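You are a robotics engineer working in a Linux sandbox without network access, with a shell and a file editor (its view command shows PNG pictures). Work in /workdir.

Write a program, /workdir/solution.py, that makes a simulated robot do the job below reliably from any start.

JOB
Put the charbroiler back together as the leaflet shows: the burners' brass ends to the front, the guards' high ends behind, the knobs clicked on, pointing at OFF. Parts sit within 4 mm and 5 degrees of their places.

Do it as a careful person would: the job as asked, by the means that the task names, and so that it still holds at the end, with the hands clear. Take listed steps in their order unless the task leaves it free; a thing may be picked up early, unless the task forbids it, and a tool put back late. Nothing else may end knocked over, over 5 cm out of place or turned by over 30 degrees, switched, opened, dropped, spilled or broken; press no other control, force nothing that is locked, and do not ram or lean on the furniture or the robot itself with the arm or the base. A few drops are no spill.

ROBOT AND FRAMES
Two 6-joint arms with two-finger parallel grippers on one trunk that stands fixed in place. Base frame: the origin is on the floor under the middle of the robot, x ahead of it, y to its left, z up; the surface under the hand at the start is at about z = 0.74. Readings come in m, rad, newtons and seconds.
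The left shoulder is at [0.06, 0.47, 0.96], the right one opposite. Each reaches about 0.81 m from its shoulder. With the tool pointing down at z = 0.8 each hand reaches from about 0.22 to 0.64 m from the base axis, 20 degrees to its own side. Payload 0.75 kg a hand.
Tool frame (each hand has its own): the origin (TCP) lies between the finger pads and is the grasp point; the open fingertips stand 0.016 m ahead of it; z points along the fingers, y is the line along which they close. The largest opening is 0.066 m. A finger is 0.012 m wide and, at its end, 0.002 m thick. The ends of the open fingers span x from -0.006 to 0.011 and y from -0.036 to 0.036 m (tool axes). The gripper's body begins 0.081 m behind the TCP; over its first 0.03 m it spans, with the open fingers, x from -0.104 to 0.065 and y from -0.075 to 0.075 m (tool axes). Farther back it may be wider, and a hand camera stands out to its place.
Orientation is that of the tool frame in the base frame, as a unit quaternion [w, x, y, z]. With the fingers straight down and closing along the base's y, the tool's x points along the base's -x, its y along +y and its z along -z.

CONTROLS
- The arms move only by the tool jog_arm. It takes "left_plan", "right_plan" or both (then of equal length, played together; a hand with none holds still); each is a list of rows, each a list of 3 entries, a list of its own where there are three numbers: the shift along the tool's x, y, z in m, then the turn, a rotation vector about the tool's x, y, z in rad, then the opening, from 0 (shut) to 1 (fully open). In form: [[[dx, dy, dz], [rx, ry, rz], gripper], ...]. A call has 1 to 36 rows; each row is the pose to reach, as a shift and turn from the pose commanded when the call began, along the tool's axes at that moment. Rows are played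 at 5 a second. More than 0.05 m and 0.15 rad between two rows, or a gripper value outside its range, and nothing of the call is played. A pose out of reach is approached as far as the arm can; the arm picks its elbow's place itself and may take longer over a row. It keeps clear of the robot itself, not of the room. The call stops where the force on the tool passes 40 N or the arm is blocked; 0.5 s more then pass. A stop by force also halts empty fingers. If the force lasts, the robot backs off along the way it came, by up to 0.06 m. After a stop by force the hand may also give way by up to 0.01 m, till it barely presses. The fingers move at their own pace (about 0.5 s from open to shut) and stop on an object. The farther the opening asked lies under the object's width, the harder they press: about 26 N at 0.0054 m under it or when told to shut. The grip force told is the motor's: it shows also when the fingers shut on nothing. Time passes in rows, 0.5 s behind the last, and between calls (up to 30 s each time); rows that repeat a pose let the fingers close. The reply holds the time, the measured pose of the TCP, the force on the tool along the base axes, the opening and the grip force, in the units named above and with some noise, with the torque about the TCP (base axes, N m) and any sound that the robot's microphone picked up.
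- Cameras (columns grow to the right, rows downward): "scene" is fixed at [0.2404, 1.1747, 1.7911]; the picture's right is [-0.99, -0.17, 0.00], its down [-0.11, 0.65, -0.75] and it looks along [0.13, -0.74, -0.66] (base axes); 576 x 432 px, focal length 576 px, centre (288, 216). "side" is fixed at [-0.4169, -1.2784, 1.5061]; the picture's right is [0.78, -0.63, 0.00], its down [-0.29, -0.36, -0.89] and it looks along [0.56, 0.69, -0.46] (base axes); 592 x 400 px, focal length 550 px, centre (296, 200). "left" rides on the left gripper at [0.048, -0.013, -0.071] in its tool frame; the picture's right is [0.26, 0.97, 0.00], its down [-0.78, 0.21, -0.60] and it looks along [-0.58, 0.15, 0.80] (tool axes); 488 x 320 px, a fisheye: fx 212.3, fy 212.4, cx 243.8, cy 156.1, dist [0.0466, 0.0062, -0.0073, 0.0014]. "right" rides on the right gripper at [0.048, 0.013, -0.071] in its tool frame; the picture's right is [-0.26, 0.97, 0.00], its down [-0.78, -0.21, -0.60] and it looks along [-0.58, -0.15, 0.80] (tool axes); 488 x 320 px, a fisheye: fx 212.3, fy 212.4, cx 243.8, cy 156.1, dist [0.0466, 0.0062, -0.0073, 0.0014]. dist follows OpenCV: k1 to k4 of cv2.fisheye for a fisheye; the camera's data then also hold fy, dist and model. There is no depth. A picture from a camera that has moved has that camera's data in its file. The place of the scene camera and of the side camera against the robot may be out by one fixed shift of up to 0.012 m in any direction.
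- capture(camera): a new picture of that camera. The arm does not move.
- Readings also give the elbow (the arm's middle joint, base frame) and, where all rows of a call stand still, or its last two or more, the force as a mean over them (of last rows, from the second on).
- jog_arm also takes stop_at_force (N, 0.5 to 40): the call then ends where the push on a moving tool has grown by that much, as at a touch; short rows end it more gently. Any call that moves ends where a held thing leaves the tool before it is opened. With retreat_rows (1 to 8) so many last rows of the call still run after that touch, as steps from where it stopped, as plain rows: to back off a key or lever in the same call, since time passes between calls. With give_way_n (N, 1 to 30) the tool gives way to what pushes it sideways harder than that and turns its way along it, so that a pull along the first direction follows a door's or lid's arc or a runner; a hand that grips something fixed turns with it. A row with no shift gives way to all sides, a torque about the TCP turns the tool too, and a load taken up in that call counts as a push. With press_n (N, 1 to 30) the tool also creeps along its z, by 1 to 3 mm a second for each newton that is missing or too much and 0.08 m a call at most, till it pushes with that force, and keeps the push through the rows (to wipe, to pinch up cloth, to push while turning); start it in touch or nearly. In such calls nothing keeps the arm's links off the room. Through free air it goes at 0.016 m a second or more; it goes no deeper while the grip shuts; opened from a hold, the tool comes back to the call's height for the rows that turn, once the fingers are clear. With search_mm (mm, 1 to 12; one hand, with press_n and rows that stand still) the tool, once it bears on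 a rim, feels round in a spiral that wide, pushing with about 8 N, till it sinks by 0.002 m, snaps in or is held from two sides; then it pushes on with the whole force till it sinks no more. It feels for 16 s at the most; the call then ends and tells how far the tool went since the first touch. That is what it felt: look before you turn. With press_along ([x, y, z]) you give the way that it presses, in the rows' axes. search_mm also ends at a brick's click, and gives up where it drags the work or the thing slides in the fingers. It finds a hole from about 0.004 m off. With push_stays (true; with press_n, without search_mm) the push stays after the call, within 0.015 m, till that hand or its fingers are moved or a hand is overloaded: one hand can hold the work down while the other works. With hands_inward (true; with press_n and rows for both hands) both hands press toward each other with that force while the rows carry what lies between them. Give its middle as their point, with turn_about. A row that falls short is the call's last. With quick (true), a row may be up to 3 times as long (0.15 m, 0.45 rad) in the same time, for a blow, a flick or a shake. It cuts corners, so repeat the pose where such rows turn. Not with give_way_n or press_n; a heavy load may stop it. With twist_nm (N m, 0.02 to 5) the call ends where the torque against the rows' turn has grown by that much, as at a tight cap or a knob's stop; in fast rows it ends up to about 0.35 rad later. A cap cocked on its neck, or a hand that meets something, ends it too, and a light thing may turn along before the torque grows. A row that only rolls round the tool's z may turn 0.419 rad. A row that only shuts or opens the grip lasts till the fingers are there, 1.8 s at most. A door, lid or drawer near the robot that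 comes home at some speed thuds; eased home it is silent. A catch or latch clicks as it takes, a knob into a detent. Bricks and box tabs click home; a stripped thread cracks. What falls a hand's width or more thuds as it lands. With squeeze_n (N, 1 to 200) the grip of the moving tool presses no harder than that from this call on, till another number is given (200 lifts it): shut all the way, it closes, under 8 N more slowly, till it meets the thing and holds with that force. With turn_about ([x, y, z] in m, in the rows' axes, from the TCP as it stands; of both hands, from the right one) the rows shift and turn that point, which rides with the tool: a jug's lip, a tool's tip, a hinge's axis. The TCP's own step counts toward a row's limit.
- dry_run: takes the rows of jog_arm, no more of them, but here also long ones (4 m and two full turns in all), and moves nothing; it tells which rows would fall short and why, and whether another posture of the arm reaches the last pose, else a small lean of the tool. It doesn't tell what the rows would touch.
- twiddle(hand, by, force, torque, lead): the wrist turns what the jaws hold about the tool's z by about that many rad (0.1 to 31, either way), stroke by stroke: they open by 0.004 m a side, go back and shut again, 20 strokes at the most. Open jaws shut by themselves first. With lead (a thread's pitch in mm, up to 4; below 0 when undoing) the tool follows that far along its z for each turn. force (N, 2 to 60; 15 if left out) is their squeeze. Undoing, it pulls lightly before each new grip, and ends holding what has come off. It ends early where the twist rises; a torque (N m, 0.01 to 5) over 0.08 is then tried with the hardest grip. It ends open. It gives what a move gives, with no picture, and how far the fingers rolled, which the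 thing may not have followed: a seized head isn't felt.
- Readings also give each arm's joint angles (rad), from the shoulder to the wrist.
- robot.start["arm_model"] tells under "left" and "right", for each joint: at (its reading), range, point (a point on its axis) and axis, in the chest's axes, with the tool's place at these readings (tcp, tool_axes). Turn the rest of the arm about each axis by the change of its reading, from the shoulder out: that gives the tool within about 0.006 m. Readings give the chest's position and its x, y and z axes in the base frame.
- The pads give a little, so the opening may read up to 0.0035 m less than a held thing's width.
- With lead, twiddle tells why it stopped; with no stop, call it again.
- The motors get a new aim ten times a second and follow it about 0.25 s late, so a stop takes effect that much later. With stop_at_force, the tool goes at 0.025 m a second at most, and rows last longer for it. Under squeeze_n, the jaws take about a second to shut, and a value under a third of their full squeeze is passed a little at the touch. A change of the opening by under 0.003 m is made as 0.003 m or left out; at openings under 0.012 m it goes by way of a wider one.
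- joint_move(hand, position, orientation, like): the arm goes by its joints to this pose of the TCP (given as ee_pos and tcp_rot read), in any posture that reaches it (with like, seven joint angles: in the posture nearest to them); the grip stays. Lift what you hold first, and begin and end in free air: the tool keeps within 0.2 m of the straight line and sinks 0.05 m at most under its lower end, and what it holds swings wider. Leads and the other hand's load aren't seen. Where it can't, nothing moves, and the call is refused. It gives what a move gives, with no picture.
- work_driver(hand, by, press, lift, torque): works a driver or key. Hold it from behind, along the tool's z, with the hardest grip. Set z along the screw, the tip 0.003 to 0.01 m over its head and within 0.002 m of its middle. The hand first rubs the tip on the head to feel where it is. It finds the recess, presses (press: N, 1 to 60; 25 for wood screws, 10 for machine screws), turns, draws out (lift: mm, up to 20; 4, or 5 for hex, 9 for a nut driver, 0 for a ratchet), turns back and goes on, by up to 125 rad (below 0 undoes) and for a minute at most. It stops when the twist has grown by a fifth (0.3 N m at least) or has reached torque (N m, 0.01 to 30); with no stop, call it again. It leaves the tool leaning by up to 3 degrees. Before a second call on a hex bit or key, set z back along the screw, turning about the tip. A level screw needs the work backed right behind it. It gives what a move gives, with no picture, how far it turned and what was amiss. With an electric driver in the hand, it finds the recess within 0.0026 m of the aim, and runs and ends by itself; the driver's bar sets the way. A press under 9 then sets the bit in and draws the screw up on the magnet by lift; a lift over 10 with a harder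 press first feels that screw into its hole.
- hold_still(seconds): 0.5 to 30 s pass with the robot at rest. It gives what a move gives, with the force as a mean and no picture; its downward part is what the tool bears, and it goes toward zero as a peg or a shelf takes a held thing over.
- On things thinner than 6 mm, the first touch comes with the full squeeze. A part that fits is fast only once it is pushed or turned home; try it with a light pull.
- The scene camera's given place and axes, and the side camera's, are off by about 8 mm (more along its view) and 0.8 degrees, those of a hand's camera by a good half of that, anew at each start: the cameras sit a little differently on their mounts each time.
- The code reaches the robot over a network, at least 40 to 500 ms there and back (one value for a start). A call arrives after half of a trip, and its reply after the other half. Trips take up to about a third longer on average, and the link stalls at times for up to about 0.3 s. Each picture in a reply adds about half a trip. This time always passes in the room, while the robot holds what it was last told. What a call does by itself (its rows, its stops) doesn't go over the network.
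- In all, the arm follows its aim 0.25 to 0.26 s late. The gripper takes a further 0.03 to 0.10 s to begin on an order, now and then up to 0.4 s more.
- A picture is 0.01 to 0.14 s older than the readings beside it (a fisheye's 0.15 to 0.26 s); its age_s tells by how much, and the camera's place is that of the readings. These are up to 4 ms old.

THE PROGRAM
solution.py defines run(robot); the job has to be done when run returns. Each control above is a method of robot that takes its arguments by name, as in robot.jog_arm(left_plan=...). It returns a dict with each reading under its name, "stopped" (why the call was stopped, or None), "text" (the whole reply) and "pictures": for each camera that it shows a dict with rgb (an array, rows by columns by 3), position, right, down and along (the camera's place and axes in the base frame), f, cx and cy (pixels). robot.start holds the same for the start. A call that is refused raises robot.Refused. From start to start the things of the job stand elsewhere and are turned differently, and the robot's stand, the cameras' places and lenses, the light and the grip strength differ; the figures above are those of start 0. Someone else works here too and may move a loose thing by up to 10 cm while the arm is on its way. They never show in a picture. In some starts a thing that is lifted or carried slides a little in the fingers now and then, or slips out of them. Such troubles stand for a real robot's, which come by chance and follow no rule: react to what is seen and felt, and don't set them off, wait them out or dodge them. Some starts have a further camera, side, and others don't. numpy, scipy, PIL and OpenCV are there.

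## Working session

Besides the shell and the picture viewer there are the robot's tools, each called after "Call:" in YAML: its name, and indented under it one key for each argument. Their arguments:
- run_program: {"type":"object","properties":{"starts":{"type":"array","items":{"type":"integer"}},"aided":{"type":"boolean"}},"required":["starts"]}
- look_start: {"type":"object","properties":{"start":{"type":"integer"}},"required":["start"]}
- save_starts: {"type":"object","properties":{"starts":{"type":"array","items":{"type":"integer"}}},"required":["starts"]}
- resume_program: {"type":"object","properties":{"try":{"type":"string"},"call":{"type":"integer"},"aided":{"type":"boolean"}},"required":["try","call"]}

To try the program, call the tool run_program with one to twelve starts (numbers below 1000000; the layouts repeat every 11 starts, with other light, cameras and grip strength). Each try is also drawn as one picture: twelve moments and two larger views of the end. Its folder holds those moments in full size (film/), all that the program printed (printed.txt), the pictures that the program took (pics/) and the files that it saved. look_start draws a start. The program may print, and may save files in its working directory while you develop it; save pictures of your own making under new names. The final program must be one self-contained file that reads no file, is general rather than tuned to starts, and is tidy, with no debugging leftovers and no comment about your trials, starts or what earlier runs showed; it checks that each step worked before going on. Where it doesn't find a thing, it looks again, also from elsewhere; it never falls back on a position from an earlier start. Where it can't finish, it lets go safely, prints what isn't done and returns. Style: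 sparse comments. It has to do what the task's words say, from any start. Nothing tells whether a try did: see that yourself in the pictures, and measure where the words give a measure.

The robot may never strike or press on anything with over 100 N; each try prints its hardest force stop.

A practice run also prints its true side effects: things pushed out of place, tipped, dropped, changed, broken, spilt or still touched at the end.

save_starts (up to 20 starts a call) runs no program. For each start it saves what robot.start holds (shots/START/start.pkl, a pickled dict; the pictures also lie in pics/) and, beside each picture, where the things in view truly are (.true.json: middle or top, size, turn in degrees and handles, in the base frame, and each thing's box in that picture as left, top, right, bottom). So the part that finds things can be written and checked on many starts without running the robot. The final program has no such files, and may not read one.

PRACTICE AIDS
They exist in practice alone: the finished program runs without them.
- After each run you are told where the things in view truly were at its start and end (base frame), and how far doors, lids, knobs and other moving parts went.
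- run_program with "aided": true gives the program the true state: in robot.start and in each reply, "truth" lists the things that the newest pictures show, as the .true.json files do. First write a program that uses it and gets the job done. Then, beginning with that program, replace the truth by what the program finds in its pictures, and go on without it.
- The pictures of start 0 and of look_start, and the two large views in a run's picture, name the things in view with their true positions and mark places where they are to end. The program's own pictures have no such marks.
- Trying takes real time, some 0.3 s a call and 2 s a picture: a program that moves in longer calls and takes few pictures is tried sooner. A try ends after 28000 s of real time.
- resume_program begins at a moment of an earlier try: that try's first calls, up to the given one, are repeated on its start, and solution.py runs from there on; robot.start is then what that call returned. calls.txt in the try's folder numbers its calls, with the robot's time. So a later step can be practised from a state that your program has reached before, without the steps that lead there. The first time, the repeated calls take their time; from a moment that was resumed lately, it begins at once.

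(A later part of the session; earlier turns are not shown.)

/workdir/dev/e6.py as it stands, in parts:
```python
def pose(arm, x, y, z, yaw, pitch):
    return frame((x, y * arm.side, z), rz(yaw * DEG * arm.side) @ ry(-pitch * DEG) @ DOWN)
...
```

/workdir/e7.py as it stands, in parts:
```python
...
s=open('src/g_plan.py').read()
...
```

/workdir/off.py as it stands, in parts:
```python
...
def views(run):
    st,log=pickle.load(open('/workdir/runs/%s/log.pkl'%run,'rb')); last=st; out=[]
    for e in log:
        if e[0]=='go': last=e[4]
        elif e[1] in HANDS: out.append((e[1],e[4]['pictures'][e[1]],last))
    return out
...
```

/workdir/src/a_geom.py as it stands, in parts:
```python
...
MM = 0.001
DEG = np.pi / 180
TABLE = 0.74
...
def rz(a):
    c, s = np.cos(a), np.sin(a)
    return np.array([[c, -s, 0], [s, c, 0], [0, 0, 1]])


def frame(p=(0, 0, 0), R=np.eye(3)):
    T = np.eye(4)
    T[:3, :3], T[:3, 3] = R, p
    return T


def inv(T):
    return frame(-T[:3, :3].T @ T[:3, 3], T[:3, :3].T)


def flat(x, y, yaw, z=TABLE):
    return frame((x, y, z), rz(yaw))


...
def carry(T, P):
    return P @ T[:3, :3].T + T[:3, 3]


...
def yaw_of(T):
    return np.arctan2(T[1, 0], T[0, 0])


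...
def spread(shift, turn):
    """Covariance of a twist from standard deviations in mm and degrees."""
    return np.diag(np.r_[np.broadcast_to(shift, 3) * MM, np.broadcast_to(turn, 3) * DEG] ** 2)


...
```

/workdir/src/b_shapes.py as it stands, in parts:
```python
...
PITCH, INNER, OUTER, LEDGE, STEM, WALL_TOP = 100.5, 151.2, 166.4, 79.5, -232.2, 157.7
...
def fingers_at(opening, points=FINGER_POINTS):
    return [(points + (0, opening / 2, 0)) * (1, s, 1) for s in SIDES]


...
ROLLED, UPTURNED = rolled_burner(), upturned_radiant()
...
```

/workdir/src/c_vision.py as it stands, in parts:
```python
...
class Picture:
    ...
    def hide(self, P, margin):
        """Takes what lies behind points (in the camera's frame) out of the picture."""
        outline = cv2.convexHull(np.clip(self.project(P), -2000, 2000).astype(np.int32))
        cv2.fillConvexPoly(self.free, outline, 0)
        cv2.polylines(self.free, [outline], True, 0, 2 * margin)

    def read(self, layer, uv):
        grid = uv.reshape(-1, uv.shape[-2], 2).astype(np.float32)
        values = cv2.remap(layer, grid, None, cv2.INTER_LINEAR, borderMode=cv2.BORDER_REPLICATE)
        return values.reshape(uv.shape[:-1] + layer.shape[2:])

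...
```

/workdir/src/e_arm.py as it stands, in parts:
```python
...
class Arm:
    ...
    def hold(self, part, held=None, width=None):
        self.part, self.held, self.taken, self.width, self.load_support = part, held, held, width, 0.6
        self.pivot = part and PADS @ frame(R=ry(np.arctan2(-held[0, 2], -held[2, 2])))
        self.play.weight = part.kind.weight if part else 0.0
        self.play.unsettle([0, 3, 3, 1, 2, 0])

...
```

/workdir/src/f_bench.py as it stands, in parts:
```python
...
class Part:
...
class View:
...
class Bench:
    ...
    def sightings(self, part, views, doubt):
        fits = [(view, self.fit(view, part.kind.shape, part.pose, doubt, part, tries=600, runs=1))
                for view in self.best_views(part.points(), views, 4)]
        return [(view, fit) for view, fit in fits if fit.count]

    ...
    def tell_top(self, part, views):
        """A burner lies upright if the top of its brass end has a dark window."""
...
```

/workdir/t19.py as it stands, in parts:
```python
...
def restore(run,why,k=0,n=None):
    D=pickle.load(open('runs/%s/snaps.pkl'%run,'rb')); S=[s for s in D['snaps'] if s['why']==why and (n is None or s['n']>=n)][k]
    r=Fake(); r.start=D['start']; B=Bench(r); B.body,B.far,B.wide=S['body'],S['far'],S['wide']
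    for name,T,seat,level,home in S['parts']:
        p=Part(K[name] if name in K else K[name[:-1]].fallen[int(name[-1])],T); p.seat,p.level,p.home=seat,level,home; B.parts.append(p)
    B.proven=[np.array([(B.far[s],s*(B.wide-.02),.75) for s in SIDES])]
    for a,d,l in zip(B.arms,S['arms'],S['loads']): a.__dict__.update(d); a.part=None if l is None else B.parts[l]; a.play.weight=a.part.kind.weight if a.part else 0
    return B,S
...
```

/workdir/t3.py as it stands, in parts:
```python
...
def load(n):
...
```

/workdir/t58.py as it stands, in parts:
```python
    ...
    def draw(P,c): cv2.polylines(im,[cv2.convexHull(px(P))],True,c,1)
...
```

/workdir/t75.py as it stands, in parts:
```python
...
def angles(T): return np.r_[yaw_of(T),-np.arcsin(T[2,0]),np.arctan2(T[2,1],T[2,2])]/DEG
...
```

```bash
cd /workdir && sed -n 290,560p src/h_job.py
```

```text
        self.line_up(stance, at(0, -4, 17), MM)
        for pose in (at(0.5, -4, 8), at(0.5, 4, 8), at(1, 2, -1)):
            self.lead(stance, pose)
        self.bench.look(stance.arm)
        self.watch(stance.arm)
        if GUARD.misfit(stance.arm.part.pose, stance.pose)[:, 2].max() > 7 * MM:
            raise Halted('a guard caught on its wall')

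    def passes(self, stance, gate, at):
        """Whether the load gets below a gate at the given depth. Where it catches, it is rubbed sideways."""
        arm, part = stance.arm, stance.arm.part

        def caught():
            self.bench.look(arm)
            return part.kind.misfit(part.pose, stance.pose)[:, 2].max() > gate - 3.5 * MM or arm.wrenched()

        def sunk(aside):
            droop = abs(stance.eased(at(aside))[2, 0]) * part.kind.shape.high[0]
            return shifted(at(aside), -np.clip(droop, 0, max(gate - 9 * MM, 0)) * UP)

        self.lead(stance, sunk(0))
        if gate < 4 * MM or not caught():
            return True
        off = (part.kind.ends(part.pose) - part.kind.ends(at(0))) @ stance.spot.pose[:3, :3]
        toward, relief = -np.sign(off[off[:, 2].argmax(), 1]), max((part.pose - sunk(0))[2, 3] - 2.5 * MM, 0)
        for aside in (6 * toward, -5 * toward):
            self.lead(stance, shifted(sunk(aside), relief * UP))
            if part.pose[2, 3] < sunk(0)[2, 3] + relief + MM:
                break
        self.lead(stance, sunk(0))
        return not caught()

    def tuck(self, stance, gate):
        """Lowers one end past its guide first and slides it to the wall, so that the other end clears its own.
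        Pushing on the wall drives the soft arm sideways, which the aim allows for. Gives the shift that centres the load."""
        arm, seat, kind = stance.arm, stance.spot.pose, stance.arm.part.kind
        inward = 3.5 * np.sign(kind.berths[stance.spot.seat][1])
        at = lambda back, aside, up, pitch: (
            seat @ frame(np.array([way * back, aside + inward, up]) * MM + gate * UP, ry(way * pitch * DEG)) @ inv(seat) @ stance.pose)
        way, tilt = 1, 2.5 * arm.can_lift(arm.q)
        for push in (4, 5.5, 7):
            self.line_up(stance, at(-4, 0, 9, tilt), 1.5 * MM)
            lying = arm.part.pose[:3, 0]
            if way * lying[2] * (lying @ seat[:3, 0]) > 1.5 * DEG:
                way = -way
                self.lead(stance, at(-4, 0, 9, tilt))
            self.lead(stance, at(-4, 0, -5, tilt))
            self.lead(stance, at(push, 0.8 * (push - 1.5) * way * arm.side, -5, tilt))
            back = np.clip(way * (inv(seat) @ arm.part.pose)[0, 3] / MM + 0.5, push - 4.5, push - 1.5)
            self.lead(stance, at(back, 0, -5, tilt), upright=0.4, tolerance=1.5 * MM)
            if self.passes(stance, gate, lambda aside: at(back, aside, -9.5, 0)):
                return np.clip((inv(seat) @ arm.part.pose)[0, 3] - way * 1.5 * MM, -3 * MM, 3 * MM) * seat[:3, 0]
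        raise Halted(f'a {kind.name} keeps catching at an end')

    def thread(self, stance, gate):
        """Lowers the load between two cheeks."""
        arm, kind, held, along = stance.arm, stance.arm.part.kind, stance.arm.held, 0
        at = lambda height, aside: shifted(stance.approach(kind, height), stance.spot.pose[:3, 1] * aside * MM + stance.pose[:3, 0] * along)
        for _ in range(3):
            self.line_up(stance, at(gate + 4 * MM, 0), 0.8 * MM)
            if self.passes(stance, gate, lambda aside: at(max(gate - 9 * MM, -MM), aside)):
                return
            if differs(arm.held, held, 8, 10):
                break
            misfit = kind.misfit(arm.part.pose, stance.pose)
            along += np.clip(0.3 * (misfit[0, 2] - misfit[1, 2]), -2 * MM, 2 * MM) * (kind is TROUGH)
        raise Halted(f'a {kind.name} keeps catching at a side')

    def lower(self, stance):
        """Lowers the load through each guide of its seat."""
        kind = stance.arm.part.kind
        raised = carry(stance.pose, kind.shape.corners)[:, 2].min() - stance.spot.pose[2, 3]
        for k, gate in enumerate(kind.gates - raised):
            if k == 0 and kind is not TROUGH:
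                stance.pose = shifted(stance.pose, self.tuck(stance, gate))
            elif gate > MM:
                self.thread(stance, gate)
            else:
                return self.line_up(stance, stance.pose, 0.8 * MM)
        if kind is GRATE:
            self.lead(stance, shifted(stance.pose, 3 * MM * UP), upright=0.4, tolerance=0.8 * MM)
        self.lead(stance, stance.pose)

    def insert(self, stance, wanted):
        """Brings the load to its seat. If it is held up when already between the guides, it may settle by itself."""
        arm, part = stance.arm, stance.arm.part
        try:
            (self.hang if part.kind is GUARD else self.lower)(stance)
        except Lost:
            raise
        except Halted:
            self.bench.look(arm)
            if (np.abs(part.kind.misfit(part.pose, wanted)) > (5 * MM, 4 * MM, min(part.kind.gates[0] - 5 * MM, 24 * MM))).any():
                raise

    def press_on(self, stance):
        """Sets a knob on its stem and pushes until it snaps home."""
        arm, seat = stance.arm, stance.pose
        for search in (3, 5, 5):
            self.line_up(stance, shifted(seat, (KNOB.gates[0] + 3 * MM) * UP), 0.7 * MM)
            for force in (21, 28):
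                reply = arm.send([arm.command] * 4, press_n=force, press_along=(-arm.tool()[2, :3]).tolist(), search_mm=search)
                self.bench.look(arm)
                if 'snap' in reply['text'].partition('heard')[2]:
                    return
                if arm.part.pose[2, 3] > seat[2, 3] + 5 * MM:
                    break
        raise Halted('a knob does not snap onto its stem')

    def put(self, part, stance):
        bench, arm, seat, kind = self.bench, stance.arm, stance.spot.seat, part.kind
        self.go(arm, arm.joints(stance.approach(kind, stance.hover) @ inv(arm.held)))
        bench.look(arm)
        if kind is GUARD and seat is not None:
            self.watch(arm)
        if differs(arm.held, inv(stance.grasp), 7 if kind is GUARD else 4, 4):
            return
        stance.find_leeway(bench)
        wanted = min((stance.spot.pose @ turn for turn in kind.turns), key=lambda T: norm(T - stance.pose))
        if seat is None or kind.upright is not kind:
            self.line_up(stance, shifted(stance.pose, 9 * MM * UP), 2 * MM)
            self.lead(stance, stance.pose, tolerance=1.5 * MM)
        elif kind is KNOB:
            self.press_on(stance)
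        else:
            self.insert(stance, wanted)
        if seat is not None and kind.upright is not kind:
            part.kind, part.spoilt, wanted, seat = kind.upright, [], wanted @ kind.fall, None
        self.let_go(arm, stance, wanted)
        part.level = seat is None
        if kind is ROLLED:
            self.look_for(part)
        elif seat is None:
            if not bench.measure(part, arm, self.inspect(part, arm), spread((4, 4, 1), (0.5, 0.5, 4))):
                raise Lost(part, 'is not where it was set down')
        elif self.sits(part, arm):
            part.seat = seat

    @staticmethod
    def let_go(arm, stance, pose):
        arm.part.pose, arm.part.rested, tool = pose, pose, arm.tool()
        arm.hold(None)
        arm.set_fingers(stance.opening)
        arm.rise(25 * MM, tool)
        arm.rise(max(stance.hover, 45 * MM), tool)

    def sits(self, part, arm):
        """Whether a part that has been let go over its seat lies in it. It is either home or held up by a guide."""
        bench, kind, wanted = self.bench, part.kind, part.pose
        stops, seen = [(arm, q) for q in viewpoints(bench, arm, part)], False
        limits = np.array({KNOB: (3.5, 3.5, 3.5), RADIANT: (6, 4.5, 4), GUARD: (7, 7, 7), TROUGH: (7, 7, 7)}.get(kind, (6, 3.5, 5.5))) * MM
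        if kind in ASPECTS:
            arm = self.other(arm) if kind is GUARD else arm
            arm.set_fingers(FULL_OPENING)
            stops = [(arm, q) for q in side_views(bench, arm, part, *ASPECTS[kind])[:2]] + stops
        for k, (arm, q) in enumerate(stops[:3]):
            if seen and k == 2:
                break
            self.go(arm, q)
            part.pose = wanted
            if bench.measure(part, arm, bench.look(arm), spread((2, 2.5, 1.5), (4, 1, 1.2)), kind.perches()):
                seen = True
                if (np.abs(kind.misfit(part.pose, wanted)) < limits).all() and not differs(part.pose, wanted, limits.max() / MM, 1.3 * limits[1] / MM):
                    part.pose = levelled(part.pose, wanted[2, 3])
                    return True
        return False

    # the whole

    def recover(self, trouble):
        """Gets the hands back into free air, and finds a lost part again."""
        bench = self.bench
        for arm in bench.arms:
            if isinstance(trouble, Lost) and arm.part is trouble.part:
                arm.hold(None)
            if arm.tool()[2, 3] < 1.0:
                self.attempt(arm.rise, 45 * MM)
        if isinstance(trouble, Lost):
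            self.look_for(trouble.part)

    def carry_out(self, step, part, stance):
        """A grasp with which a step fails is shunned for such steps in later plans."""
        try:
            step(part, stance)
        except Halted:
            part.spoilt.append((stance.arm, stance.grasp, None if step == self.take else stance.spot.seat is not None))
            part.fresh = False
            raise

    def advance(self, kind):
        holder = self.holder()
        if holder:
            part, seats = holder.part, self.free_seats(holder.part.kind)
            stance = self.first_step(part, (seats, 0), ([], 0), (seats, 3), ([], 5))
            if stance:
                return self.carry_out(self.put, part, stance)
            self.set_down(holder)
            if not self.bench.measure(part, holder, self.bench.look(holder), spread((4, 4, 6), (10, 3, 3)), least=0.4):
                raise Lost(part, 'is not where it was set down')
        elif self.loose(kind):
            self.fetch(kind)
        else:
            self.bench.search_table(self.tour(self.stops(SURVEY + FARTHER)), 0.38)
            if not self.loose(kind):
                raise Stuck(f'a {kind.name} is missing')

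    def install(self, kind):
        """Seats all parts of a kind; False if too much goes wrong."""
        setbacks, trouble = 0, None
        for _ in range(20 + 10 * len(kind.seats)):
            try:
                if trouble:
                    pending, trouble = trouble, None
                    self.recover(pending)
                self.advance(kind)
            except Halted as error:
                print(error)
                setbacks, trouble = setbacks + 1, error
            if not self.free_seats(kind) or setbacks > 9 or isinstance(trouble, Stuck):
                break
        return not self.free_seats(kind)

    def set_down(self, arm):
        """Lowers the load straight down until it bears, and lets go."""
        part = arm.part
        self.attempt(arm.creep, shifted(self.bench.settled(part), -MM * UP) @ inv(arm.held))
        part.level = False
        arm.hold(None)
        arm.set_fingers(arm.opening + 8 * MM)
        arm.rise(60 * MM)

    def free_hand(self, arm):
        stance = arm.part and self.first_step(arm.part, ([], 0), ([], 5))
        if stance:
            self.attempt(self.put, arm.part, stance)
        if arm.part:
            self.set_down(arm)

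    @staticmethod
    def attempt(step, *arguments):
        try:
            step(*arguments)
        except Halted as error:
            print(error)
            return False
        return True

    def run(self):
        if self.attempt(self.survey):
            all(map(self.install, KINDS))
            for arm in self.bench.arms:
                self.attempt(self.free_hand, arm)
            for arm in self.bench.arms:
                self.attempt(self.park, arm)
        left = [f'{kind.name}s' for kind in KINDS if self.free_seats(kind)]
        print('not done: ' + ', '.join(left) if left else 'all parts are in place')


def run(robot):
    Job(robot).run()
```

```bash
cd /workdir && cat src/b_shapes.py; cat t75.py | head -40; cat t61.py | head -50; python3 -c "
import pickle
S=pickle.load(open('runs/052_start93/snaps.pkl','rb'))
print(type(S), len(S))
" ; sed -n 1,40p t19.py; cat runs/052_start93/log.txt | cut -c1-220 | head -80
```

```text
# ---------------------------------------------------------------- the charbroiler, its parts and the hand
# The body's frame lies on the table under the firebox with x to the back. A part's frame lies
# under its middle, with x along it (to the back when it is in place).

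PITCH, INNER, OUTER, LEDGE, STEM, WALL_TOP = 100.5, 151.2, 166.4, 79.5, -232.2, 157.7
STEPS = ((85.5, 49.3), (101.8, 81.6), (113.0, 115.5), (123.9, 127.6), (135.2, 0))
SIDES, ROWS, GRATE_FOOT, RADIANT_END = (-1, 1), (-PITCH, PITCH, 0), 116.5, 88


def body_shape():
    under, end, plate, panel = 12.3, 135.2, -140.9, -191.2
    solids = [box(-85.5, 85.5, -INNER, INNER, under, 29.8), box(end, 136.5, -172.7, 172.7, under, 229.8),
              box(plate, -end, -OUTER, OUTER, under, 99.8), box(panel, plate, -OUTER, OUTER, under, 59.7),
              box(-260.8, panel, -OUTER, OUTER, under, LEDGE)]
    for s in SIDES:
        solids += [box(-end, end, s * INNER, s * OUTER, under, WALL_TOP),
                   box(panel, plate, s * 102.5, s * OUTER, 59.7, LEDGE),
                   box(plate, -end, s * INNER, s * OUTER, 99.8, 169.8)]
        solids += [box(s * x, s * far, -INNER, INNER, under, z) for (x, z), (far, _) in zip(STEPS, STEPS[1:])]
        for y, t in itertools.product(ROWS, SIDES):
            solids += [box(s * 86.4, s * 101.8, y + t * 13.7, y + t * 21.2, 49.3, 59.7),
                       box(s * 103.5, s * 113.0, y + t * 27.8, y + t * 35.4, 81.6, 88.1)]
    solids += [prism(2, LEDGE, 90.3, circle(STEM, y, 3.5, 16)) for y in ROWS]
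    return Shape([(v, 'steel') for v in solids])


def patch(x0, x1, y, z):
    return np.array([(x0, -y, z), (x1, -y, z), (x1, y, z), (x0, y, z)])


def burner_shape():
    solids = [(box(-100, -50.8, -11.4, 11.4, 0, 23), 'brass'), (box(80.5, 100.2, -11.6, 11.6, 0, 23.1), 'iron'),
              (prism(0, -50.8, 80.5, circle(0, 12, 11.9)), 'iron')]
    ports = [(patch(x - 1.4, x + 1.4, 1.4, 24), 'white') for x in range(-40, 69, 9)]
    return Shape(solids, [(patch(-88.7, -64.3, 6, 23), 'iron')] + ports)


def radiant_shape():
    return Shape([(prism(0, -111, 111, [(0, 26.9), (-26.1, 11.4), (-26.1, 0), (26.1, 0), (26.1, 11.4)]), 'copper')])


def radiant_inside():
    skirt = np.array([(23.7, 0), (24.6, 0), (24.6, 9.8), (23.7, 9.8)])
    roof = np.array([(23.7, 9.8), (24.6, 9.8), (24.6, 10.3), (0, 24.6), (0, 23.56)])
    return Shape([(prism(0, -111, 111, plate * (s, 1)), 'copper') for plate in (skirt, roof) for s in SIDES])


def grate_shape():
    bar = np.array([(9.8, 1.8), (20.3, 1.8), (20.3, 20.6), (18.5, 23.5), (11.6, 23.5), (9.8, 20.6)])
    solids = [prism(0, -122, 122, bar * (s, 1)) for s in SIDES] + [box(-4, 4, -9.8, 9.8, 1.2, 8)]
    return Shape([(v, 'iron') for v in solids + [box(s * 110.9, s * 122, -28.8, 28.8, 0, 10) for s in SIDES]])


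def guard_shape():
    end = 133.5
    solids = [box(-end, end, s * 12, s * 10.5, 0, 13.9) for s in SIDES] + [box(-end, end, -12, 12, 13.9, 15.4)]
    solids += [prism(1, -1.1, 1.1, [(-end, 15.4), (end, 15.4), (end, 82.2), (28.9, 82.2), (-end, 34.7)])]
    return Shape([(v, 'steel') for v in solids])


def trough_shape():
    solids = [box(-100, 100, s * 20, s * 22, 0, 40) for s in SIDES] + [box(s * 98, s * 100, -20, 20, 0, 40) for s in SIDES]
    return Shape([(v, 'steel') for v in solids + [box(-98, 98, -20, 20, 0, 2)]])


def knob_shape():
    disc = np.array([(*p, z) for r, z in ((18.8, 0), (17.0, 14.9)) for p in circle(0, 0, r, 24)])
    return Shape([(disc, 'iron'), (box(-16.4, 16.4, -5.4, 5.4, 14.9, 30.6), 'iron')],
                 [(patch(1, 15.5, 1.6, 30.6), 'white')], step=MM)


def finger_solids(side, opening=0.0):
    """One finger in the tool's frame, in mm."""
    layers = ((15.0, -0.9, 9.0, 0.0, 2.1), (-40.0, -20.8, 19.8, 5.54, 26.4), (-57.5, -27.1, 19.8, 7.3, 28.0))
    wedge = np.array([(x, y, z) for z, x0, x1, y0, y1 in layers for x in (x0, x1) for y in (y0, y1)])
    solids = wedge, prism(1, 7.8, 26.6, circle(18.1, -50.5, 9.8, 24)), box(-18.3, 22.5, 7.8, 28.5, -81, -57.5)
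    return [((v + (0, opening / 2, 0)) * (1, side, 1), 'iron') for v in solids]


def thinned(P, cell):
    return P[np.unique(np.floor(P / cell).astype(int), axis=0, return_index=True)[1]]


def skin(x0, x1, y0, y1, z0, z1, step=12):
    """Points on the faces of a box, in metres."""
    axes = [np.linspace(a, b, int((b - a) / step) + 2) for a, b in ((x0, x1), (y0, y1), (z0, z1))]
    P = np.array(list(itertools.product(*axes)))
    return P[((P == (x0, y0, z0)) | (P == (x1, y1, z1))).any(1)] * MM


FULL_OPENING = 0.066
FINGERTIP = np.array([4, 0, 15]) * MM
PADS = frame(FINGERTIP - (0, 0, 6 * MM))
OPEN_FINGERS = Shape(finger_solids(-1, 66) + finger_solids(1, 66), step=0.5 * MM, outline_only=True)
FINGER_EDGES = Shape(finger_solids(1)).P
FINGER_POINTS = thinned(FINGER_EDGES, 5 * MM)
PALM_POINTS = np.vstack([skin(-24, 20, -75, 75, -104, -75), skin(-106, -55, -23, 23, -140, -100, 18),
                         skin(38, 66, -24, 24, -92, -70, 18), skin(-38, 38, -38, 38, -200, -110, 30)])
HAND_CORNERS = np.array([*itertools.product((-24, 20), (-75, -62, -50, 50, 62, 75), (-75,)),
                         *itertools.product((-106, 66), (-23, 23), (-92,))]) * MM
WINDOW, WINDOW_RIM = skin(-84, -69, -3, 3, 23, 23, 3), np.vstack([skin(x, x + 6, -7, 7, 23, 23, 3) for x in (-97, -61)])
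BODY = body_shape()
BODY_BLOCKS = [skin(-261, -141, -167, 167, 0, 80, 40), skin(-141, 136, -167, 167, 0, 158, 40),
               skin(135, 137, -173, 173, 0, 230, 40)]


def fingers_at(opening, points=FINGER_POINTS):
    return [(points + (0, opening / 2, 0)) * (1, s, 1) for s in SIDES]


def both_ways(values):
    return sorted({s * v for v in values for s in SIDES})


def grasps(width, tip, touch, middle=0, offsets=(0, 12, 24, 36), lever=20, aside=0, rolls=(0,), lean=40, turn=0, cost=0.0):
    """Tool poses on a part, with the fingertips down to tip and the middle of their touch at touch."""
    found = []
    choices = both_ways(offsets), both_ways([aside]), both_ways(rolls), range(-lean, lean + 1, 8), (0, 180)
    for offset, y, roll, pitch, flip in itertools.product(*choices):
        R = rz((turn + flip) * DEG) @ rx(roll * DEG) @ ry(pitch * DEG) @ DOWN
        depth = (5 * abs(R[2, 0]) + (width / 2 + 2) * abs(R[2, 1]) + tip - touch) / R[2, 2]
        pose = frame(np.array([middle + offset, y, touch]) * MM - R @ (FINGERTIP - (0, 0, depth * MM)), R)
        found.append((pose, width * MM, cost + (offset / lever) ** 2 + (pitch / 40) ** 2 + (roll / 25) ** 2))
    return found


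def burner_tows():
    return (grasps(23.6, 3, 12, offsets=(0, 30, 70), rolls=(0, 12, 24))
            + grasps(23.6, 1, 12, offsets=(0, 40, 80), rolls=(35, 44), lean=16))


def trough_grasps():
    """A trough is taken by a wall. It shows where it lies along the fingers only if an end is under the camera."""
    ends = np.array([(-98, 0, 36), (98, 0, 36)]) * MM
    return [(pose, width, cost + 4 * (carry(inv(pose), ends)[:, 0].max() > 50 * MM))
            for pose, width, cost in grasps(2.0, 26, 33, offsets=(0, 28, 54, 64), lever=70, aside=21)]


class Kind:
    """A sort of part. At the heights of its gates above the seat it enters a guide; on its way down it keeps a berth
    to the front and to the middle. It may be taken rolled by tilts, and let go askew (roll, sideways shift, height). At shelf it can
    wait on the body's ledge."""

    def __init__(self, name, shape, weight, seats, gates, shelf, holds, tows=(), reversible=False, tilts=(),
                 askew=((0, 0, 0),), berth=(0, 0)):
        self.name, self.shape, self.weight, self.shelf = name, shape, weight, shelf * MM
        self.upright, self.fallen = self, []
        self.berths = [-np.array([berth[0], berth[1] * np.sign(y), 0]) * MM for _, y, _, _ in seats]
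        self.seats, self.gates = [frame(np.array(p) * MM, rz(yaw * DEG)) for *p, yaw in seats], np.array(gates) * MM
        self.turns = [frame(R=rz(a)) for a in ((0, np.pi) if reversible else (0,))]
        self.yaws = np.arange(0, 360 / len(self.turns), 4 if shape.high[0] > 50 * MM else 45) * DEG
        self.tilts = np.array(both_ways((0,) + tilts)) * DEG
        self.askew = np.array(sorted({(s * r, s * y, z) for r, y, z in askew for s in SIDES})) * (DEG, MM, MM)
        self.points = thinned(shape.P, 7 * MM)
        holds = [hold for hold in holds if shape.distance(carry(hold[0], PALM_POINTS)).min() > 6 * MM]
        self.grasps, self.widths, self.grasp_costs = (np.array(column) for column in zip(*holds))
        self.tow_opening = min(max([hold[1] for hold in tows], default=0) + 14 * MM, FULL_OPENING)
        self.tows = np.array([hold[0] for hold in tows if self.clears(hold[0], self.tow_opening)])

    def clears(self, tool, opening):
        return self.shape.distance(carry(tool, np.vstack([*fingers_at(opening), PALM_POINTS]))).min() > MM

    def ends(self, pose):
        return carry(pose, np.array([self.shape.low, self.shape.high]) * (1, 0, 0))

    def misfit(self, pose, wanted):
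        """How far the two ends lie from where they are wanted, in the level axes of that place."""
        return (self.ends(pose) - self.ends(wanted)) @ rz(yaw_of(wanted))

    def perches(self):
        """Ways to lie over a seat: home, or with an end or both held up by a guide. A trough can overlap it far."""
        length, heights = self.shape.high[0] - self.shape.low[0], (0, *self.gates)
        return [frame((np.sign(b - a) * overlap * MM, 0, (a + b) / 2), ry(np.arcsin((a - b) / length)))
                for a, b in itertools.product(heights, heights) if abs(a - b) < length / 4
                for overlap in ((3, 9, 15, 22) if self is TROUGH and a != b else (0,))]


class Fallen(Kind):
    """A part on its side or back is a kind of its own, whose seats are places where it can be stood up again."""

    def __init__(self, upright, shape, roll, holds, stands=(), leans=(0,), tows=()):
        corners = upright.shape.corners @ rx(roll * DEG).T
        self.fall = frame((0, -(corners[:, 1].min() + corners[:, 1].max()) / 2, -corners[:, 2].min()), rx(roll * DEG))
        holds = [(self.fall @ pose, width, cost) for pose, width, cost in holds]
        super().__init__(upright.name, shape.moved(self.fall), upright.weight, stands, (55,), upright.shelf / MM,
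                         holds, tows or holds, askew=[(lean, 0, -1) for lean in leans])
        self.upright, self.turns = upright, [inv(self.fall)]


def fallen_guard(side):
    """It is taken across the upper leg of its foot, and stood on the grates with the hand nearly level."""
    foot = frame((0, 0, 7.7 * MM), rx(-side * 90 * DEG))
    holds = [(foot @ pose, width, cost) for pose, width, cost in grasps(15.4, 3.5, 8, middle=12, offsets=(0, 12), lean=32)]
    return Fallen(GUARD, GUARD.shape, side * 99.3, holds, [(x, 0, 139, side * 90) for x in (-103, -60)], (8, 11, 14))


def rolled_burner():
    """Whichever side is up, it is given a quarter turn on the ledge, and looked at again."""
    side = rolled(-90 * DEG, 12 * MM)
    holds = [(side @ pose, width, cost) for pose, width, cost in grasps(23.6, 1, 12, offsets=(0, 12), rolls=(26, 32))]
    stands = [(-210, y, LEDGE, yaw) for y in (-50, 50) for yaw in (-90, 90)]
    return Fallen(BURNER, Shape(BURNER.shape.solids), 90, holds, stands, (22, 27, 32), burner_tows())


def upturned_radiant():
    """It lies on one half of its roof, and is taken across its skirts near an end."""
    skirts = frame((0, 0, 11.4 * MM), rx(187 * DEG))
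    holds = grasps(52.2, 2.5, 7, offsets=(RADIANT_END,), lever=np.inf, lean=32)
    return Fallen(RADIANT, radiant_inside(), 149.3, [(skirts @ pose, width, cost) for pose, width, cost in holds])


BURNER = Kind('burner', burner_shape(), 2.8, [(0, y, 49.3, 0) for y in ROWS], (32.3, 10.4), -210,
              grasps(23.6, 2.5, 12, rolls=(0, 7)) + grasps(23.6, 1, 12, rolls=(14, 20, 26), cost=0.3),
              burner_tows(),
              askew=[(0, 0, z) for z in (0, 6, 12, 17, 22)] + [(roll, 0, z) for roll in (8, 15) for z in (0, 10)])
RADIANT = Kind('radiant', radiant_shape(), 1.6, [(0, y, 81.6, 0) for y in ROWS], (33.9, 6.5), -196,
               grasps(52.2, 3, 7) + grasps(52.2, 5.5, 8.5, cost=1),
               grasps(52.2, 3, 7, offsets=(0, 40, 85), rolls=(0, 7)), True, (4, 7),
               [(roll, 0, z) for roll in (0, 4, 7, 10) for z in (0, 4, 10, 16)])
GRATE = Kind('grate', grate_shape(), 6.2, [(0, y, 115.5, 0) for y in (-121.5, 121.5, -61.2, 61.2, 0)], (12.1,), -196,
             grasps(40.6, 9, 15, offsets=(0, 10), lever=8) + grasps(10.5, 10.5, 16, offsets=(0, 6), lever=4, aside=15, cost=2),
             grasps(12, 9.5, 16, offsets=(0, 20, 45, 85), aside=15, rolls=(0, 12, 20))
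             + grasps(11.1, 0.5, 5, offsets=(GRATE_FOOT,), aside=27.3, rolls=(0, 10), lean=56, turn=90),
             True, (6, 11), berth=(0, 9))
GUARD = Kind('guard', guard_shape(), 1.5, [(0, s * 158.8, WALL_TOP - 13.9, 0) for s in SIDES], (13.9,), -210,
             grasps(2.2, 55, 66, middle=12), grasps(2.2, 28, 38, offsets=(0, 40, 80), rolls=(0, 12)),
             tilts=(6, 12), askew=[(6, 0.7, 0)], berth=(12, 0))
TROUGH = Kind('trough', trough_shape(), 1.2, [(-166, 0, 59.7, 90)], (40.1, 19.8), -201,
              trough_grasps(), grasps(2.0, 26, 33, offsets=(0, 40, 70), aside=21, rolls=(0, 12, 24)),
              True, (6, 11, 16, 22, 28), askew=[(0, 0, 0), (5, 1, 0)], berth=(5, 0))
KNOB = Kind('knob', knob_shape(), 0.3, [(STEM, y, LEDGE, 0) for y in ROWS], (10.8,), -222,
            grasps(10.8, 18, 24, offsets=(0,)) + grasps(32.8, 18, 24, offsets=(0,), turn=90, cost=1.5))
ROLLED, UPTURNED = rolled_burner(), upturned_radiant()
BURNER.fallen, RADIANT.fallen, GUARD.fallen = [ROLLED], [UPTURNED], [fallen_guard(side) for side in SIDES]
KINDS = BURNER, RADIANT, GRATE, GUARD, TROUGH, KNOB
# true pose of a tumbled part, by fitting from the truth: t75.py RUN N_TROUBLE N_LAST
exec(open('t61.py').read().split("if __name__=='__main__':\n    B,lost")[0])
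def true_pose(run,n,last,B,lost,views,tr):
    D=[d for d in pickle.load(open('runs/%s/dump.pkl'%run,'rb')) if n<d['n']<=last]; kind=lost.kind.upright
    t=min((t for d in D for t in d['truth'] or [] if KN.get(t['name'])==kind.name),key=lambda t:norm(carry(inv(D[0]['W']),np.array(t['centre']))-tr[0][0]))
    tilt=t.get('tilt',0); out=[]
    size=kind.shape.high-kind.shape.low; H=t['foot_top_z'][1]-t['foot_top_z'][0]
    P=np.arange(0,min(tilt,180-tilt)+.1,.5)*DEG; Rr=np.arccos(np.clip(np.cos(tilt*DEG)/np.cos(P),-1,1))
    k=np.abs(size[0]*np.sin(P)+np.cos(P)*(size[1]*np.sin(Rr)+size[2]*np.abs(np.cos(Rr)))-H).argmin()
    for flip in (0,180)[:3-len(kind.turns)]:
      for pitch in (-P[k],P[k]):
        for roll in (-Rr[k],Rr[k]):
            R=ry(pitch)@rx(roll); R=rz((t['yaw']+180+flip)*DEG-np.arctan2(R[1,1],R[0,1]))@R; T=frame(tr[0][0]-R@((kind.shape.low+kind.shape.high)/2),R)
            p=Part(kind,T,False); p.pose=B.triangulate(p,views,spread(2,(2,1,1))); s,T=B.support(p,views,spread(1.5,.8)); p.pose=T
            out.append((s,T,round(pitch/DEG),round(roll/DEG),round(B.gap(p.points())/MM,1),bool(B.rests(p))))
    return t,sorted(out,key=lambda o:-o[0])
def angles(T): return np.r_[yaw_of(T),-np.arcsin(T[2,0]),np.arctan2(T[2,1],T[2,2])]/DEG
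if __name__=='__main__':
    run,n,last=sys.argv[1],int(sys.argv[2]),int(sys.argv[3])
    B,lost,views,tr=setup(run,n,last); t,out=true_pose(run,n,last,B,lost,views,tr); print(t)
    for o in out[:4]: print('%.2f'%o[0],mid(lost.kind,o[1])/MM,angles(o[1]),o[2:])
    pickle.dump(out[0][1],open('view/true_%s_%d.pkl'%(run,n),'wb'))
    p=Part(lost.kind,out[0][1],False); S=B.sightings(p,views,spread(1.5,.8)); print([(v.n,f.count,round(f.support,2)) for v,f in S])
    ims=[draw(v.pic,[(f.edges,f.hit)],1.5) for v,f in S]; ims+=[0*ims[0]]*(len(ims)%2)
    cv2.imwrite('view/a.png',np.vstack([np.hstack(ims[i:i+2]) for i in range(0,len(ims),2)]))
# replay a search for a lost part: t61.py RUN N_TROUBLE N_LAST
exec(open('t19.py').read().split("if __name__=='__main__':")[0])
np.set_printoptions(precision=1,suppress=True,linewidth=200)
KN={'tube burner':'burner','flame radiant':'radiant','cast iron grate':'grate','splash guard':'guard','grease trough':'trough','gas knob':'knob'}
def setup(run,n,last):
    B,S=restore(run,'trouble',0,n); lost=B.parts[S['lost']]
    for a in B.arms: a.hold(None)
    if 'rested' in S: lost.rested=S['rested'][S['lost']]
    D=[d for d in pickle.load(open('runs/%s/dump.pkl'%run,'rb')) if n<d['n']<=last]; views=[]
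    for d in D:
        v=View.__new__(View); v.pic,v.camera,v.cov=Picture(d['raw']),d['camera'],d['cov']; v.n=d['n']
        for P in fingers_at(d['opening']): v.pic.hide(carry(inv(d['mount']),P),3)
        views.append(v)
    tr={}
    for d in D:
        for t in d['truth'] or []:
            if KN.get(t['name'])==lost.kind.name: tr[tuple(np.round(t['centre'],2))]=(carry(inv(d['W']),np.array(t['centre'])),t['yaw'])
    known=[carry(p.pose,(p.kind.shape.low+p.kind.shape.high)/2) for p in B.parts if p is not lost and p.kind is lost.kind]
    tr=[t for t in tr.values() if all(norm(t[0]-k)>.012 for k in known)]
    lost.pose=B.settled(lost); B.parts.remove(lost)
    return B,lost,views,tr
def mid(kind,T): return carry(T,(kind.shape.low+kind.shape.high)/2)
if __name__=='__main__':
    B,lost,views,tr=setup(sys.argv[1],int(sys.argv[2]),int(sys.argv[3])); print('true',[(t[0]/MM,t[1]) for t in tr],'lost',mid(lost.kind,lost.pose)/MM,yaw_of(lost.pose)/DEG)
    R=[]; o=Bench.try_pose
    def tp(b,kind,guess,view,views):
        s,T=o(b,kind,guess,view,views); p=Part(kind,T,False)
        R.append((s,view.n,mid(kind,guess)/MM,yaw_of(guess)/DEG,mid(kind,T)/MM,np.r_[yaw_of(T),T[2,0],T[2,1]]/DEG,b.rests(p),b.support(p,views,spread(1.5,.8))[0])); return s,T
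    Bench.try_pose=tp
    os_=Bench.support; TS=[]
    def st(b,*a,**k):
        def sup(b,part,views,doubt):
            r=os_(b,part,views,doubt); TS.append((round(r[0],2),part.kind.name,(r[1][:2,3]/MM).round())); return r
        Bench.support=sup; ost(b,*a,**k); Bench.support=os_
    ost=Bench.search_table; Bench.search_table=st
    n=len(B.parts); t=time.time(); B.search_near(views,lost,float(os.environ.get('NEED',.45))); print('%.0fs'%(time.time()-t),[(mid(p.kind,p.pose)/MM,p.level) for p in B.parts[n:]])
    for r in sorted(R,key=lambda r:-r[-1])[:8]: print('%.2f'%r[0],*r[1:3],'%.0f ->'%r[3],*r[4:7],'%.2f'%r[7])
    print('table',sorted(TS,key=lambda r:-r[0])[:4])
<class 'dict'> 3
exec(open('t3.py').read().split("if __name__")[0])
def restore(run,why,k=0,n=None):
    D=pickle.load(open('runs/%s/snaps.pkl'%run,'rb')); S=[s for s in D['snaps'] if s['why']==why and (n is None or s['n']>=n)][k]
    r=Fake(); r.start=D['start']; B=Bench(r); B.body,B.far,B.wide=S['body'],S['far'],S['wide']
    for name,T,seat,level,home in S['parts']:
        p=Part(K[name] if name in K else K[name[:-1]].fallen[int(name[-1])],T); p.seat,p.level,p.home=seat,level,home; B.parts.append(p)
    B.proven=[np.array([(B.far[s],s*(B.wide-.02),.75) for s in SIDES])]
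    for a,d,l in zip(B.arms,S['arms'],S['loads']): a.__dict__.update(d); a.part=None if l is None else B.parts[l]; a.play.weight=a.part.kind.weight if a.part else 0
    return B,S
def parts_room(B,arm,q):
    tool,fingers=arm.tool(q),np.vstack(fingers_at(arm.opening))
    G=[carry(tool,fingers),carry(tool,PALM_POINTS),arm.forearm(q)]+([carry(tool@arm.held,arm.part.kind.points)] if arm.part else [])
    return np.array([[B.bounds(P),B.gap(P,arm.part,.1)] for P in G]).ravel()/MM
if __name__=='__main__':
    np.set_printoptions(precision=2,suppress=True,linewidth=200)
    B,S=restore(sys.argv[1],'route'); arm=B.arms[HANDS.index(S['hand'])]
    for q in (arm.q,S['goal']):
        tool=arm.tool(q)
        for height in np.arange(0,9)*30*MM:
            raised = shifted(tool, height * UP)
            wrist = raised[:3, 3] - HAND * raised[:3, 2] - arm.shoulder
            rung = arm.joints(shifted(raised, -unit(wrist) * max(norm(wrist) - 0.585, 0)))
            print(rung,arm.tool(rung)[:3,3],parts_room(B,arm,rung).round())
   0 RESUME 048_start93 191
   0 TROUBLE a burner lost
   1   creep err [-0.1  0.  -1.9] [0.1 0.3 0.1]
   5 look body n1345 s0.55 dtool [ 0.3  0.4 -0.1 -0.1 -0.   0. ]
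   7 look body n1036 s0.52 dtool [-0.1 -0.   0.1  0.  -0.   0. ]
   9 look body n270 s0.67 dtool [-0.2  0.1  0.  -0.  -0.  -0. ]
  11 look body n568 s0.51 dtool [ 0.3 -0.1  0.1  0.1 -0.  -0. ]
  13 look body n356 s0.73 dtool [ 0.2 -0.1 -0.1  0.  -0.   0. ]
  13 search 1 found; missing {} [('burner', array([197., 311.]), 'true-mine [ 1.4 11.5  0.2] yaw 175.4')]
  13 search near [('burner0', array([197., 311., 740.]), True, 'true-mine [ 1.4 11.5  0.2] yaw 175.4')]
  13 PLAN burner0 [197. 311. 740.] cost inf 1.3s seat None 
  13 RAKE burner None []
  13 PLAN burner0 [197. 311. 740.] cost inf 1.4s seat None 
  13 RAKE burner None []
  13 PLAN burner0 [197. 311. 740.] cost inf 1.2s seat None 
  13 RAKE burner (array([ 40. , -69.3,   0. ]), 0.0376, True, 'roll -35') [38, 38, 38, 38]
  16 look body n253 s0.69 dtool [-0.3  0.1  0.6  0.  -0.1 -0. ]
  16 measure burner True n114 s0.67 d [1.4 0.3 0.  0.  0.  0.1] true-mine [ 0.  11.2  0.2] yaw 175.3
  17   creep err [-0.2 -0.8  0.4] [ 0.2 -0.2  0.3]
  21   creep err [ 2.  -0.8  3.4] [-0.7 -1.1  0.3]
  22 fingers 0.0 -> 31.2 F33 moved [-0.4 -0.   0.3  0.1 -0.1  0.2]
  25   creep err [ 4.9 -0.8 -2.1] [ 0.4 -1.5  0.8]
  26 look body n362 s0.69 dtool [ 0.1  0.7  0.4 -0.1  0.   0. ]
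  26 measure burner True n125 s0.60 d [-10.2   7.    0.    0.    0.    3.4] true-mine [-12.9  -3.1   0.2] yaw -90.1
  26 PLAN burner0 [255. 349. 740.] cost 8.3 1.5s seat 1 l p-14 r-32 o0 w24 t0 z0 op3.5 h50 | l p-14 r-32 o0 w24 t-68 z10 op5.0 h59
  29 look body n383 s0.68 dtool [-0.1  0.8  0.3 -0.   0.  -0. ]
  29 measure burner True n142 s0.76 d [ 0.8 -1.9  0.   0.   0.   0.1] true-mine [-13.8  -1.2   0.2] yaw -90.2
  30   creep err [-0.   0.4 -2.3] [ 0.2 -0.1 -0.1]
  31 look body n246 s0.56 dtool [-0.2  0.4 -0.  -0.1  0.  -0. ]
  31 measure burner True n169 s0.75 d [-2.5 -0.1  0.   0.   0.  -0.4] true-mine [-11.3  -1.1   0.2] yaw -89.8
  32   creep err [0.8 0.1 0.1] [-0.2  0.1  0. ]
  36   creep err [1.1 0.8 1.8] [-0.   0.2  0.5]
  37 fingers 0.0 -> 22.9 F33 moved [-0.1 -0.7  0.9  0.2 -0.   0.4]
  38   creep err [ 2.  -0.3 -2.5] [ 0.6 -0.5 -0.2]
  39   creep err [-1.3  0.1 -0.3] [ 0.  -0.4  0.2]
  40 look body n326 s0.67 dtool [ 0.2  0.4  0.3  0.   0.  -0.1] | load s0.73/3 d[-0.3  0.1  0.  -0.3  0.  -0.1] true-mine [-2.3 10.7  0.2] yaw -164.0
  40 PLAN burner0 [256. 348. 788.] cost 6.3 0.1s seat 1 l p-14 r-32 o1 w24 t-68 z10 op5.0 h59
  42 look body n841 s0.61 dtool [-0.1  0.  -0.3  0.  -0.  -0.1] | load s0.62/12 d[ 0.2  0.2  0.3  0.8 -0.1 -0.3] | x1.8 y1.5,3.6 z55.0,55.6 true-mine [ 1.1 11.5  0.5] yaw -179.6
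  44   creep err [-0.   1.4  0.3] [ 0.2 -0.  -0.1]
  45 look body n452 s0.77 dtool [-0.2  0.5  0.8 -0.  -0.1  0.1] | load s0.59/3 d[-0.1  0.   0.2  0.8 -0.1 -0.3] | x0.7 y-0.3,-1.3 z8.6,8.9 true-mine [ 1.  11.8  1.1] yaw -179.7
  46   creep err [0.3 0.3 0.4] [-0.   0.3  0. ]
  48   creep err [-1.2 -1.8 -0.1] [ 0.5  0.1 -0.4]
  49   creep err [ 1.1 -1.1  1.5] [ 0.4 -0.2 -0.2]
  52 look body n1443 s0.61 dtool [ 0.1 -0.2 -0.2 -0.  -0.  -0.2]
  54 look body n1060 s0.58 dtool [ 0.1 -0.   0.2 -0.1 -0.   0. ]
  56 look body n1671 s0.59 dtool [ 0.  -0.1 -0.1  0.   0.  -0. ]
  58 look body n1375 s0.57 dtool [ 0.4  0.3  0.1 -0.1  0.1 -0. ]
  61 look body n1450 s0.54 dtool [-0.1 -0.   0.  -0.1 -0.  -0. ]
  63 look body n912 s0.57 dtool [ 0.  -0.   0.2 -0.  -0.   0. ]
  65 look body n945 s0.53 dtool [ 0.2  0.4 -0.1 -0.1 -0.  -0. ]
  65 search 0 found; missing {'burner': 1} []
  65 search near [('burner0', array([310.,   4., 820.]), True, 'true-mine [-21.7  10.6   0.7] yaw -179.8')]
  65 END sim 840 s cpu 143 s
```

```bash
cd /workdir && python3 - <<'E'
import pickle
S=pickle.load(open('runs/052_start93/snaps.pkl','rb'))
print([(s['why'],s['n']) for s in S['snaps']])
E
cat > t88.py <<'E'
exec(open('t75.py').read().split("if __name__=='__main__':\n    run")[0])
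B,S=restore('052_start93','advance',-1); D=[d for d in pickle.load(open('runs/052_start93/dump.pkl','rb')) if d['n']>48]; views=[]
for d in D:
    v=View.__new__(View); v.pic,v.camera,v.cov=Picture(d['raw']),d['camera'],d['cov']; v.n=d['n']
    for P in fingers_at(d['opening']): v.pic.hide(carry(inv(d['mount']),P),3)
    views.append(v)
lost=B.parts.pop(); print(lost.kind is ROLLED,lost.pose[:3,3]/MM,angles(lost.pose),len(views))
for a in B.arms: a.hold(None)
t=[t for d in D for t in d['truth'] if t['name']=='tube burner' and abs(t['centre'][2]-.831)<.006][-1]; c=carry(inv(D[0]['W']),np.array(t['centre'])); print(t,c)
true=flat(c[0],c[1],B.body[1,0]+90*DEG,TABLE+LEDGE*MM)
if __name__=='__main__':
  ims=[]
  for kind,T in [(ROLLED,true@frame(R=rz(a))@frame((x*MM,0,0))) for a in (0,np.pi) for x in (0,-22,22)]:
    p=Part(kind,T); S=B.sightings(p,views,spread(2,1)); print(kind is ROLLED,T[:2,3]/MM,round(yaw_of(T)/DEG),[(v.n,f.count,round(f.support,2)) for v,f in S],B.tell_top(p,views).kind is ROLLED)
    row=[]
    for v,f in S[-3:]:
        im=draw(v.pic,[(f.edges,f.hit)],1.6); c=(f.edges.uv.mean(0)*1.6).astype(int); x0,y0=np.clip(c-(200,150),0,(im.shape[1]-400,im.shape[0]-300)); row.append(im[y0:y0+300,x0:x0+400])
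    ims.append(np.hstack(row))
  cv2.imwrite('view/a.png',np.vstack([ims[0],ims[3]]))
E
timeout 120 python3 t88.py; grep -n "def tones" -A14 src/c_vision.py
```

```text
[('trouble', 0), ('advance', 13), ('advance', 26), ('advance', 40)]
False [338.  394.5 740. ] [93.9 -0.   0. ] 7
{'name': 'tube burner', 'centre': [0.311, -0.018, 0.832], 'size': [0.024, 0.2, 0.024], 'yaw': 180.0, 'tilt': 180, 'foot_top_z': [0.82, 0.844]} [ 0.3 -0.   0.8]
True [311.  -17.2] 90 [(65, 99, np.float64(0.68)), (54, 203, np.float64(0.61)), (52, 223, np.float64(0.73))] True
True [311.1 -39.2] 90 [(61, 105, np.float64(0.61)), (65, 104, np.float64(0.56)), (54, 199, np.float64(0.41)), (52, 227, np.float64(0.42))] True
True [311.    4.8] 90 [(56, 88, np.float64(0.54)), (65, 84, np.float64(0.67)), (54, 174, np.float64(0.44)), (52, 194, np.float64(0.57))] False
True [311.  -17.2] -90 [(61, 68, np.float64(0.8)), (65, 87, np.float64(0.69)), (54, 226, np.float64(0.46)), (52, 209, np.float64(0.5))] True
True [311.    4.8] -90 [(56, 95, np.float64(0.57)), (65, 91, np.float64(0.57)), (54, 174, np.float64(0.47)), (52, 184, np.float64(0.55))] False
True [311.1 -39.2] -90 [(61, 87, np.float64(0.64)), (65, 101, np.float64(0.68)), (54, 182, np.float64(0.37)), (52, 233, np.float64(0.43))] True
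32:    def tones(self):
33-        """Per pixel: log brightness, and how dark and how warm it is beside the pale table."""
34-        if self.layers is None:
35-            smooth = cv2.GaussianBlur(self.rgb, (0, 0), 0.7) + 4
36-            grey = smooth.mean(2)
37-            hue = (smooth[..., 0] - smooth[..., 2]) / grey
38-            pale, unclipped = np.percentile(grey[self.free > 0], 70), (self.free > 0) & (smooth.max(2) < 250)
39-            neutral = np.median(hue[unclipped & (grey >= np.percentile(grey[unclipped], 70))])
40-            dark = np.clip((0.6 - grey / pale) / 0.25, 0, 1)
41-            coloured = np.clip(np.minimum((grey / pale - 0.2) / 0.1, (250 - smooth.min(2)) / 15), 0, 1)
42-            glare = np.clip((grey - max(240, 1.15 * pale)) / 12, 0, 1)
43-            warm = np.maximum(np.clip((hue - neutral - 0.08) / 0.15, 0, 1) * coloured, glare)
44-            self.layers = np.dstack([np.log(grey), dark * (1 - warm), warm]).astype(np.float32)
45-        return self.layers
46-
```

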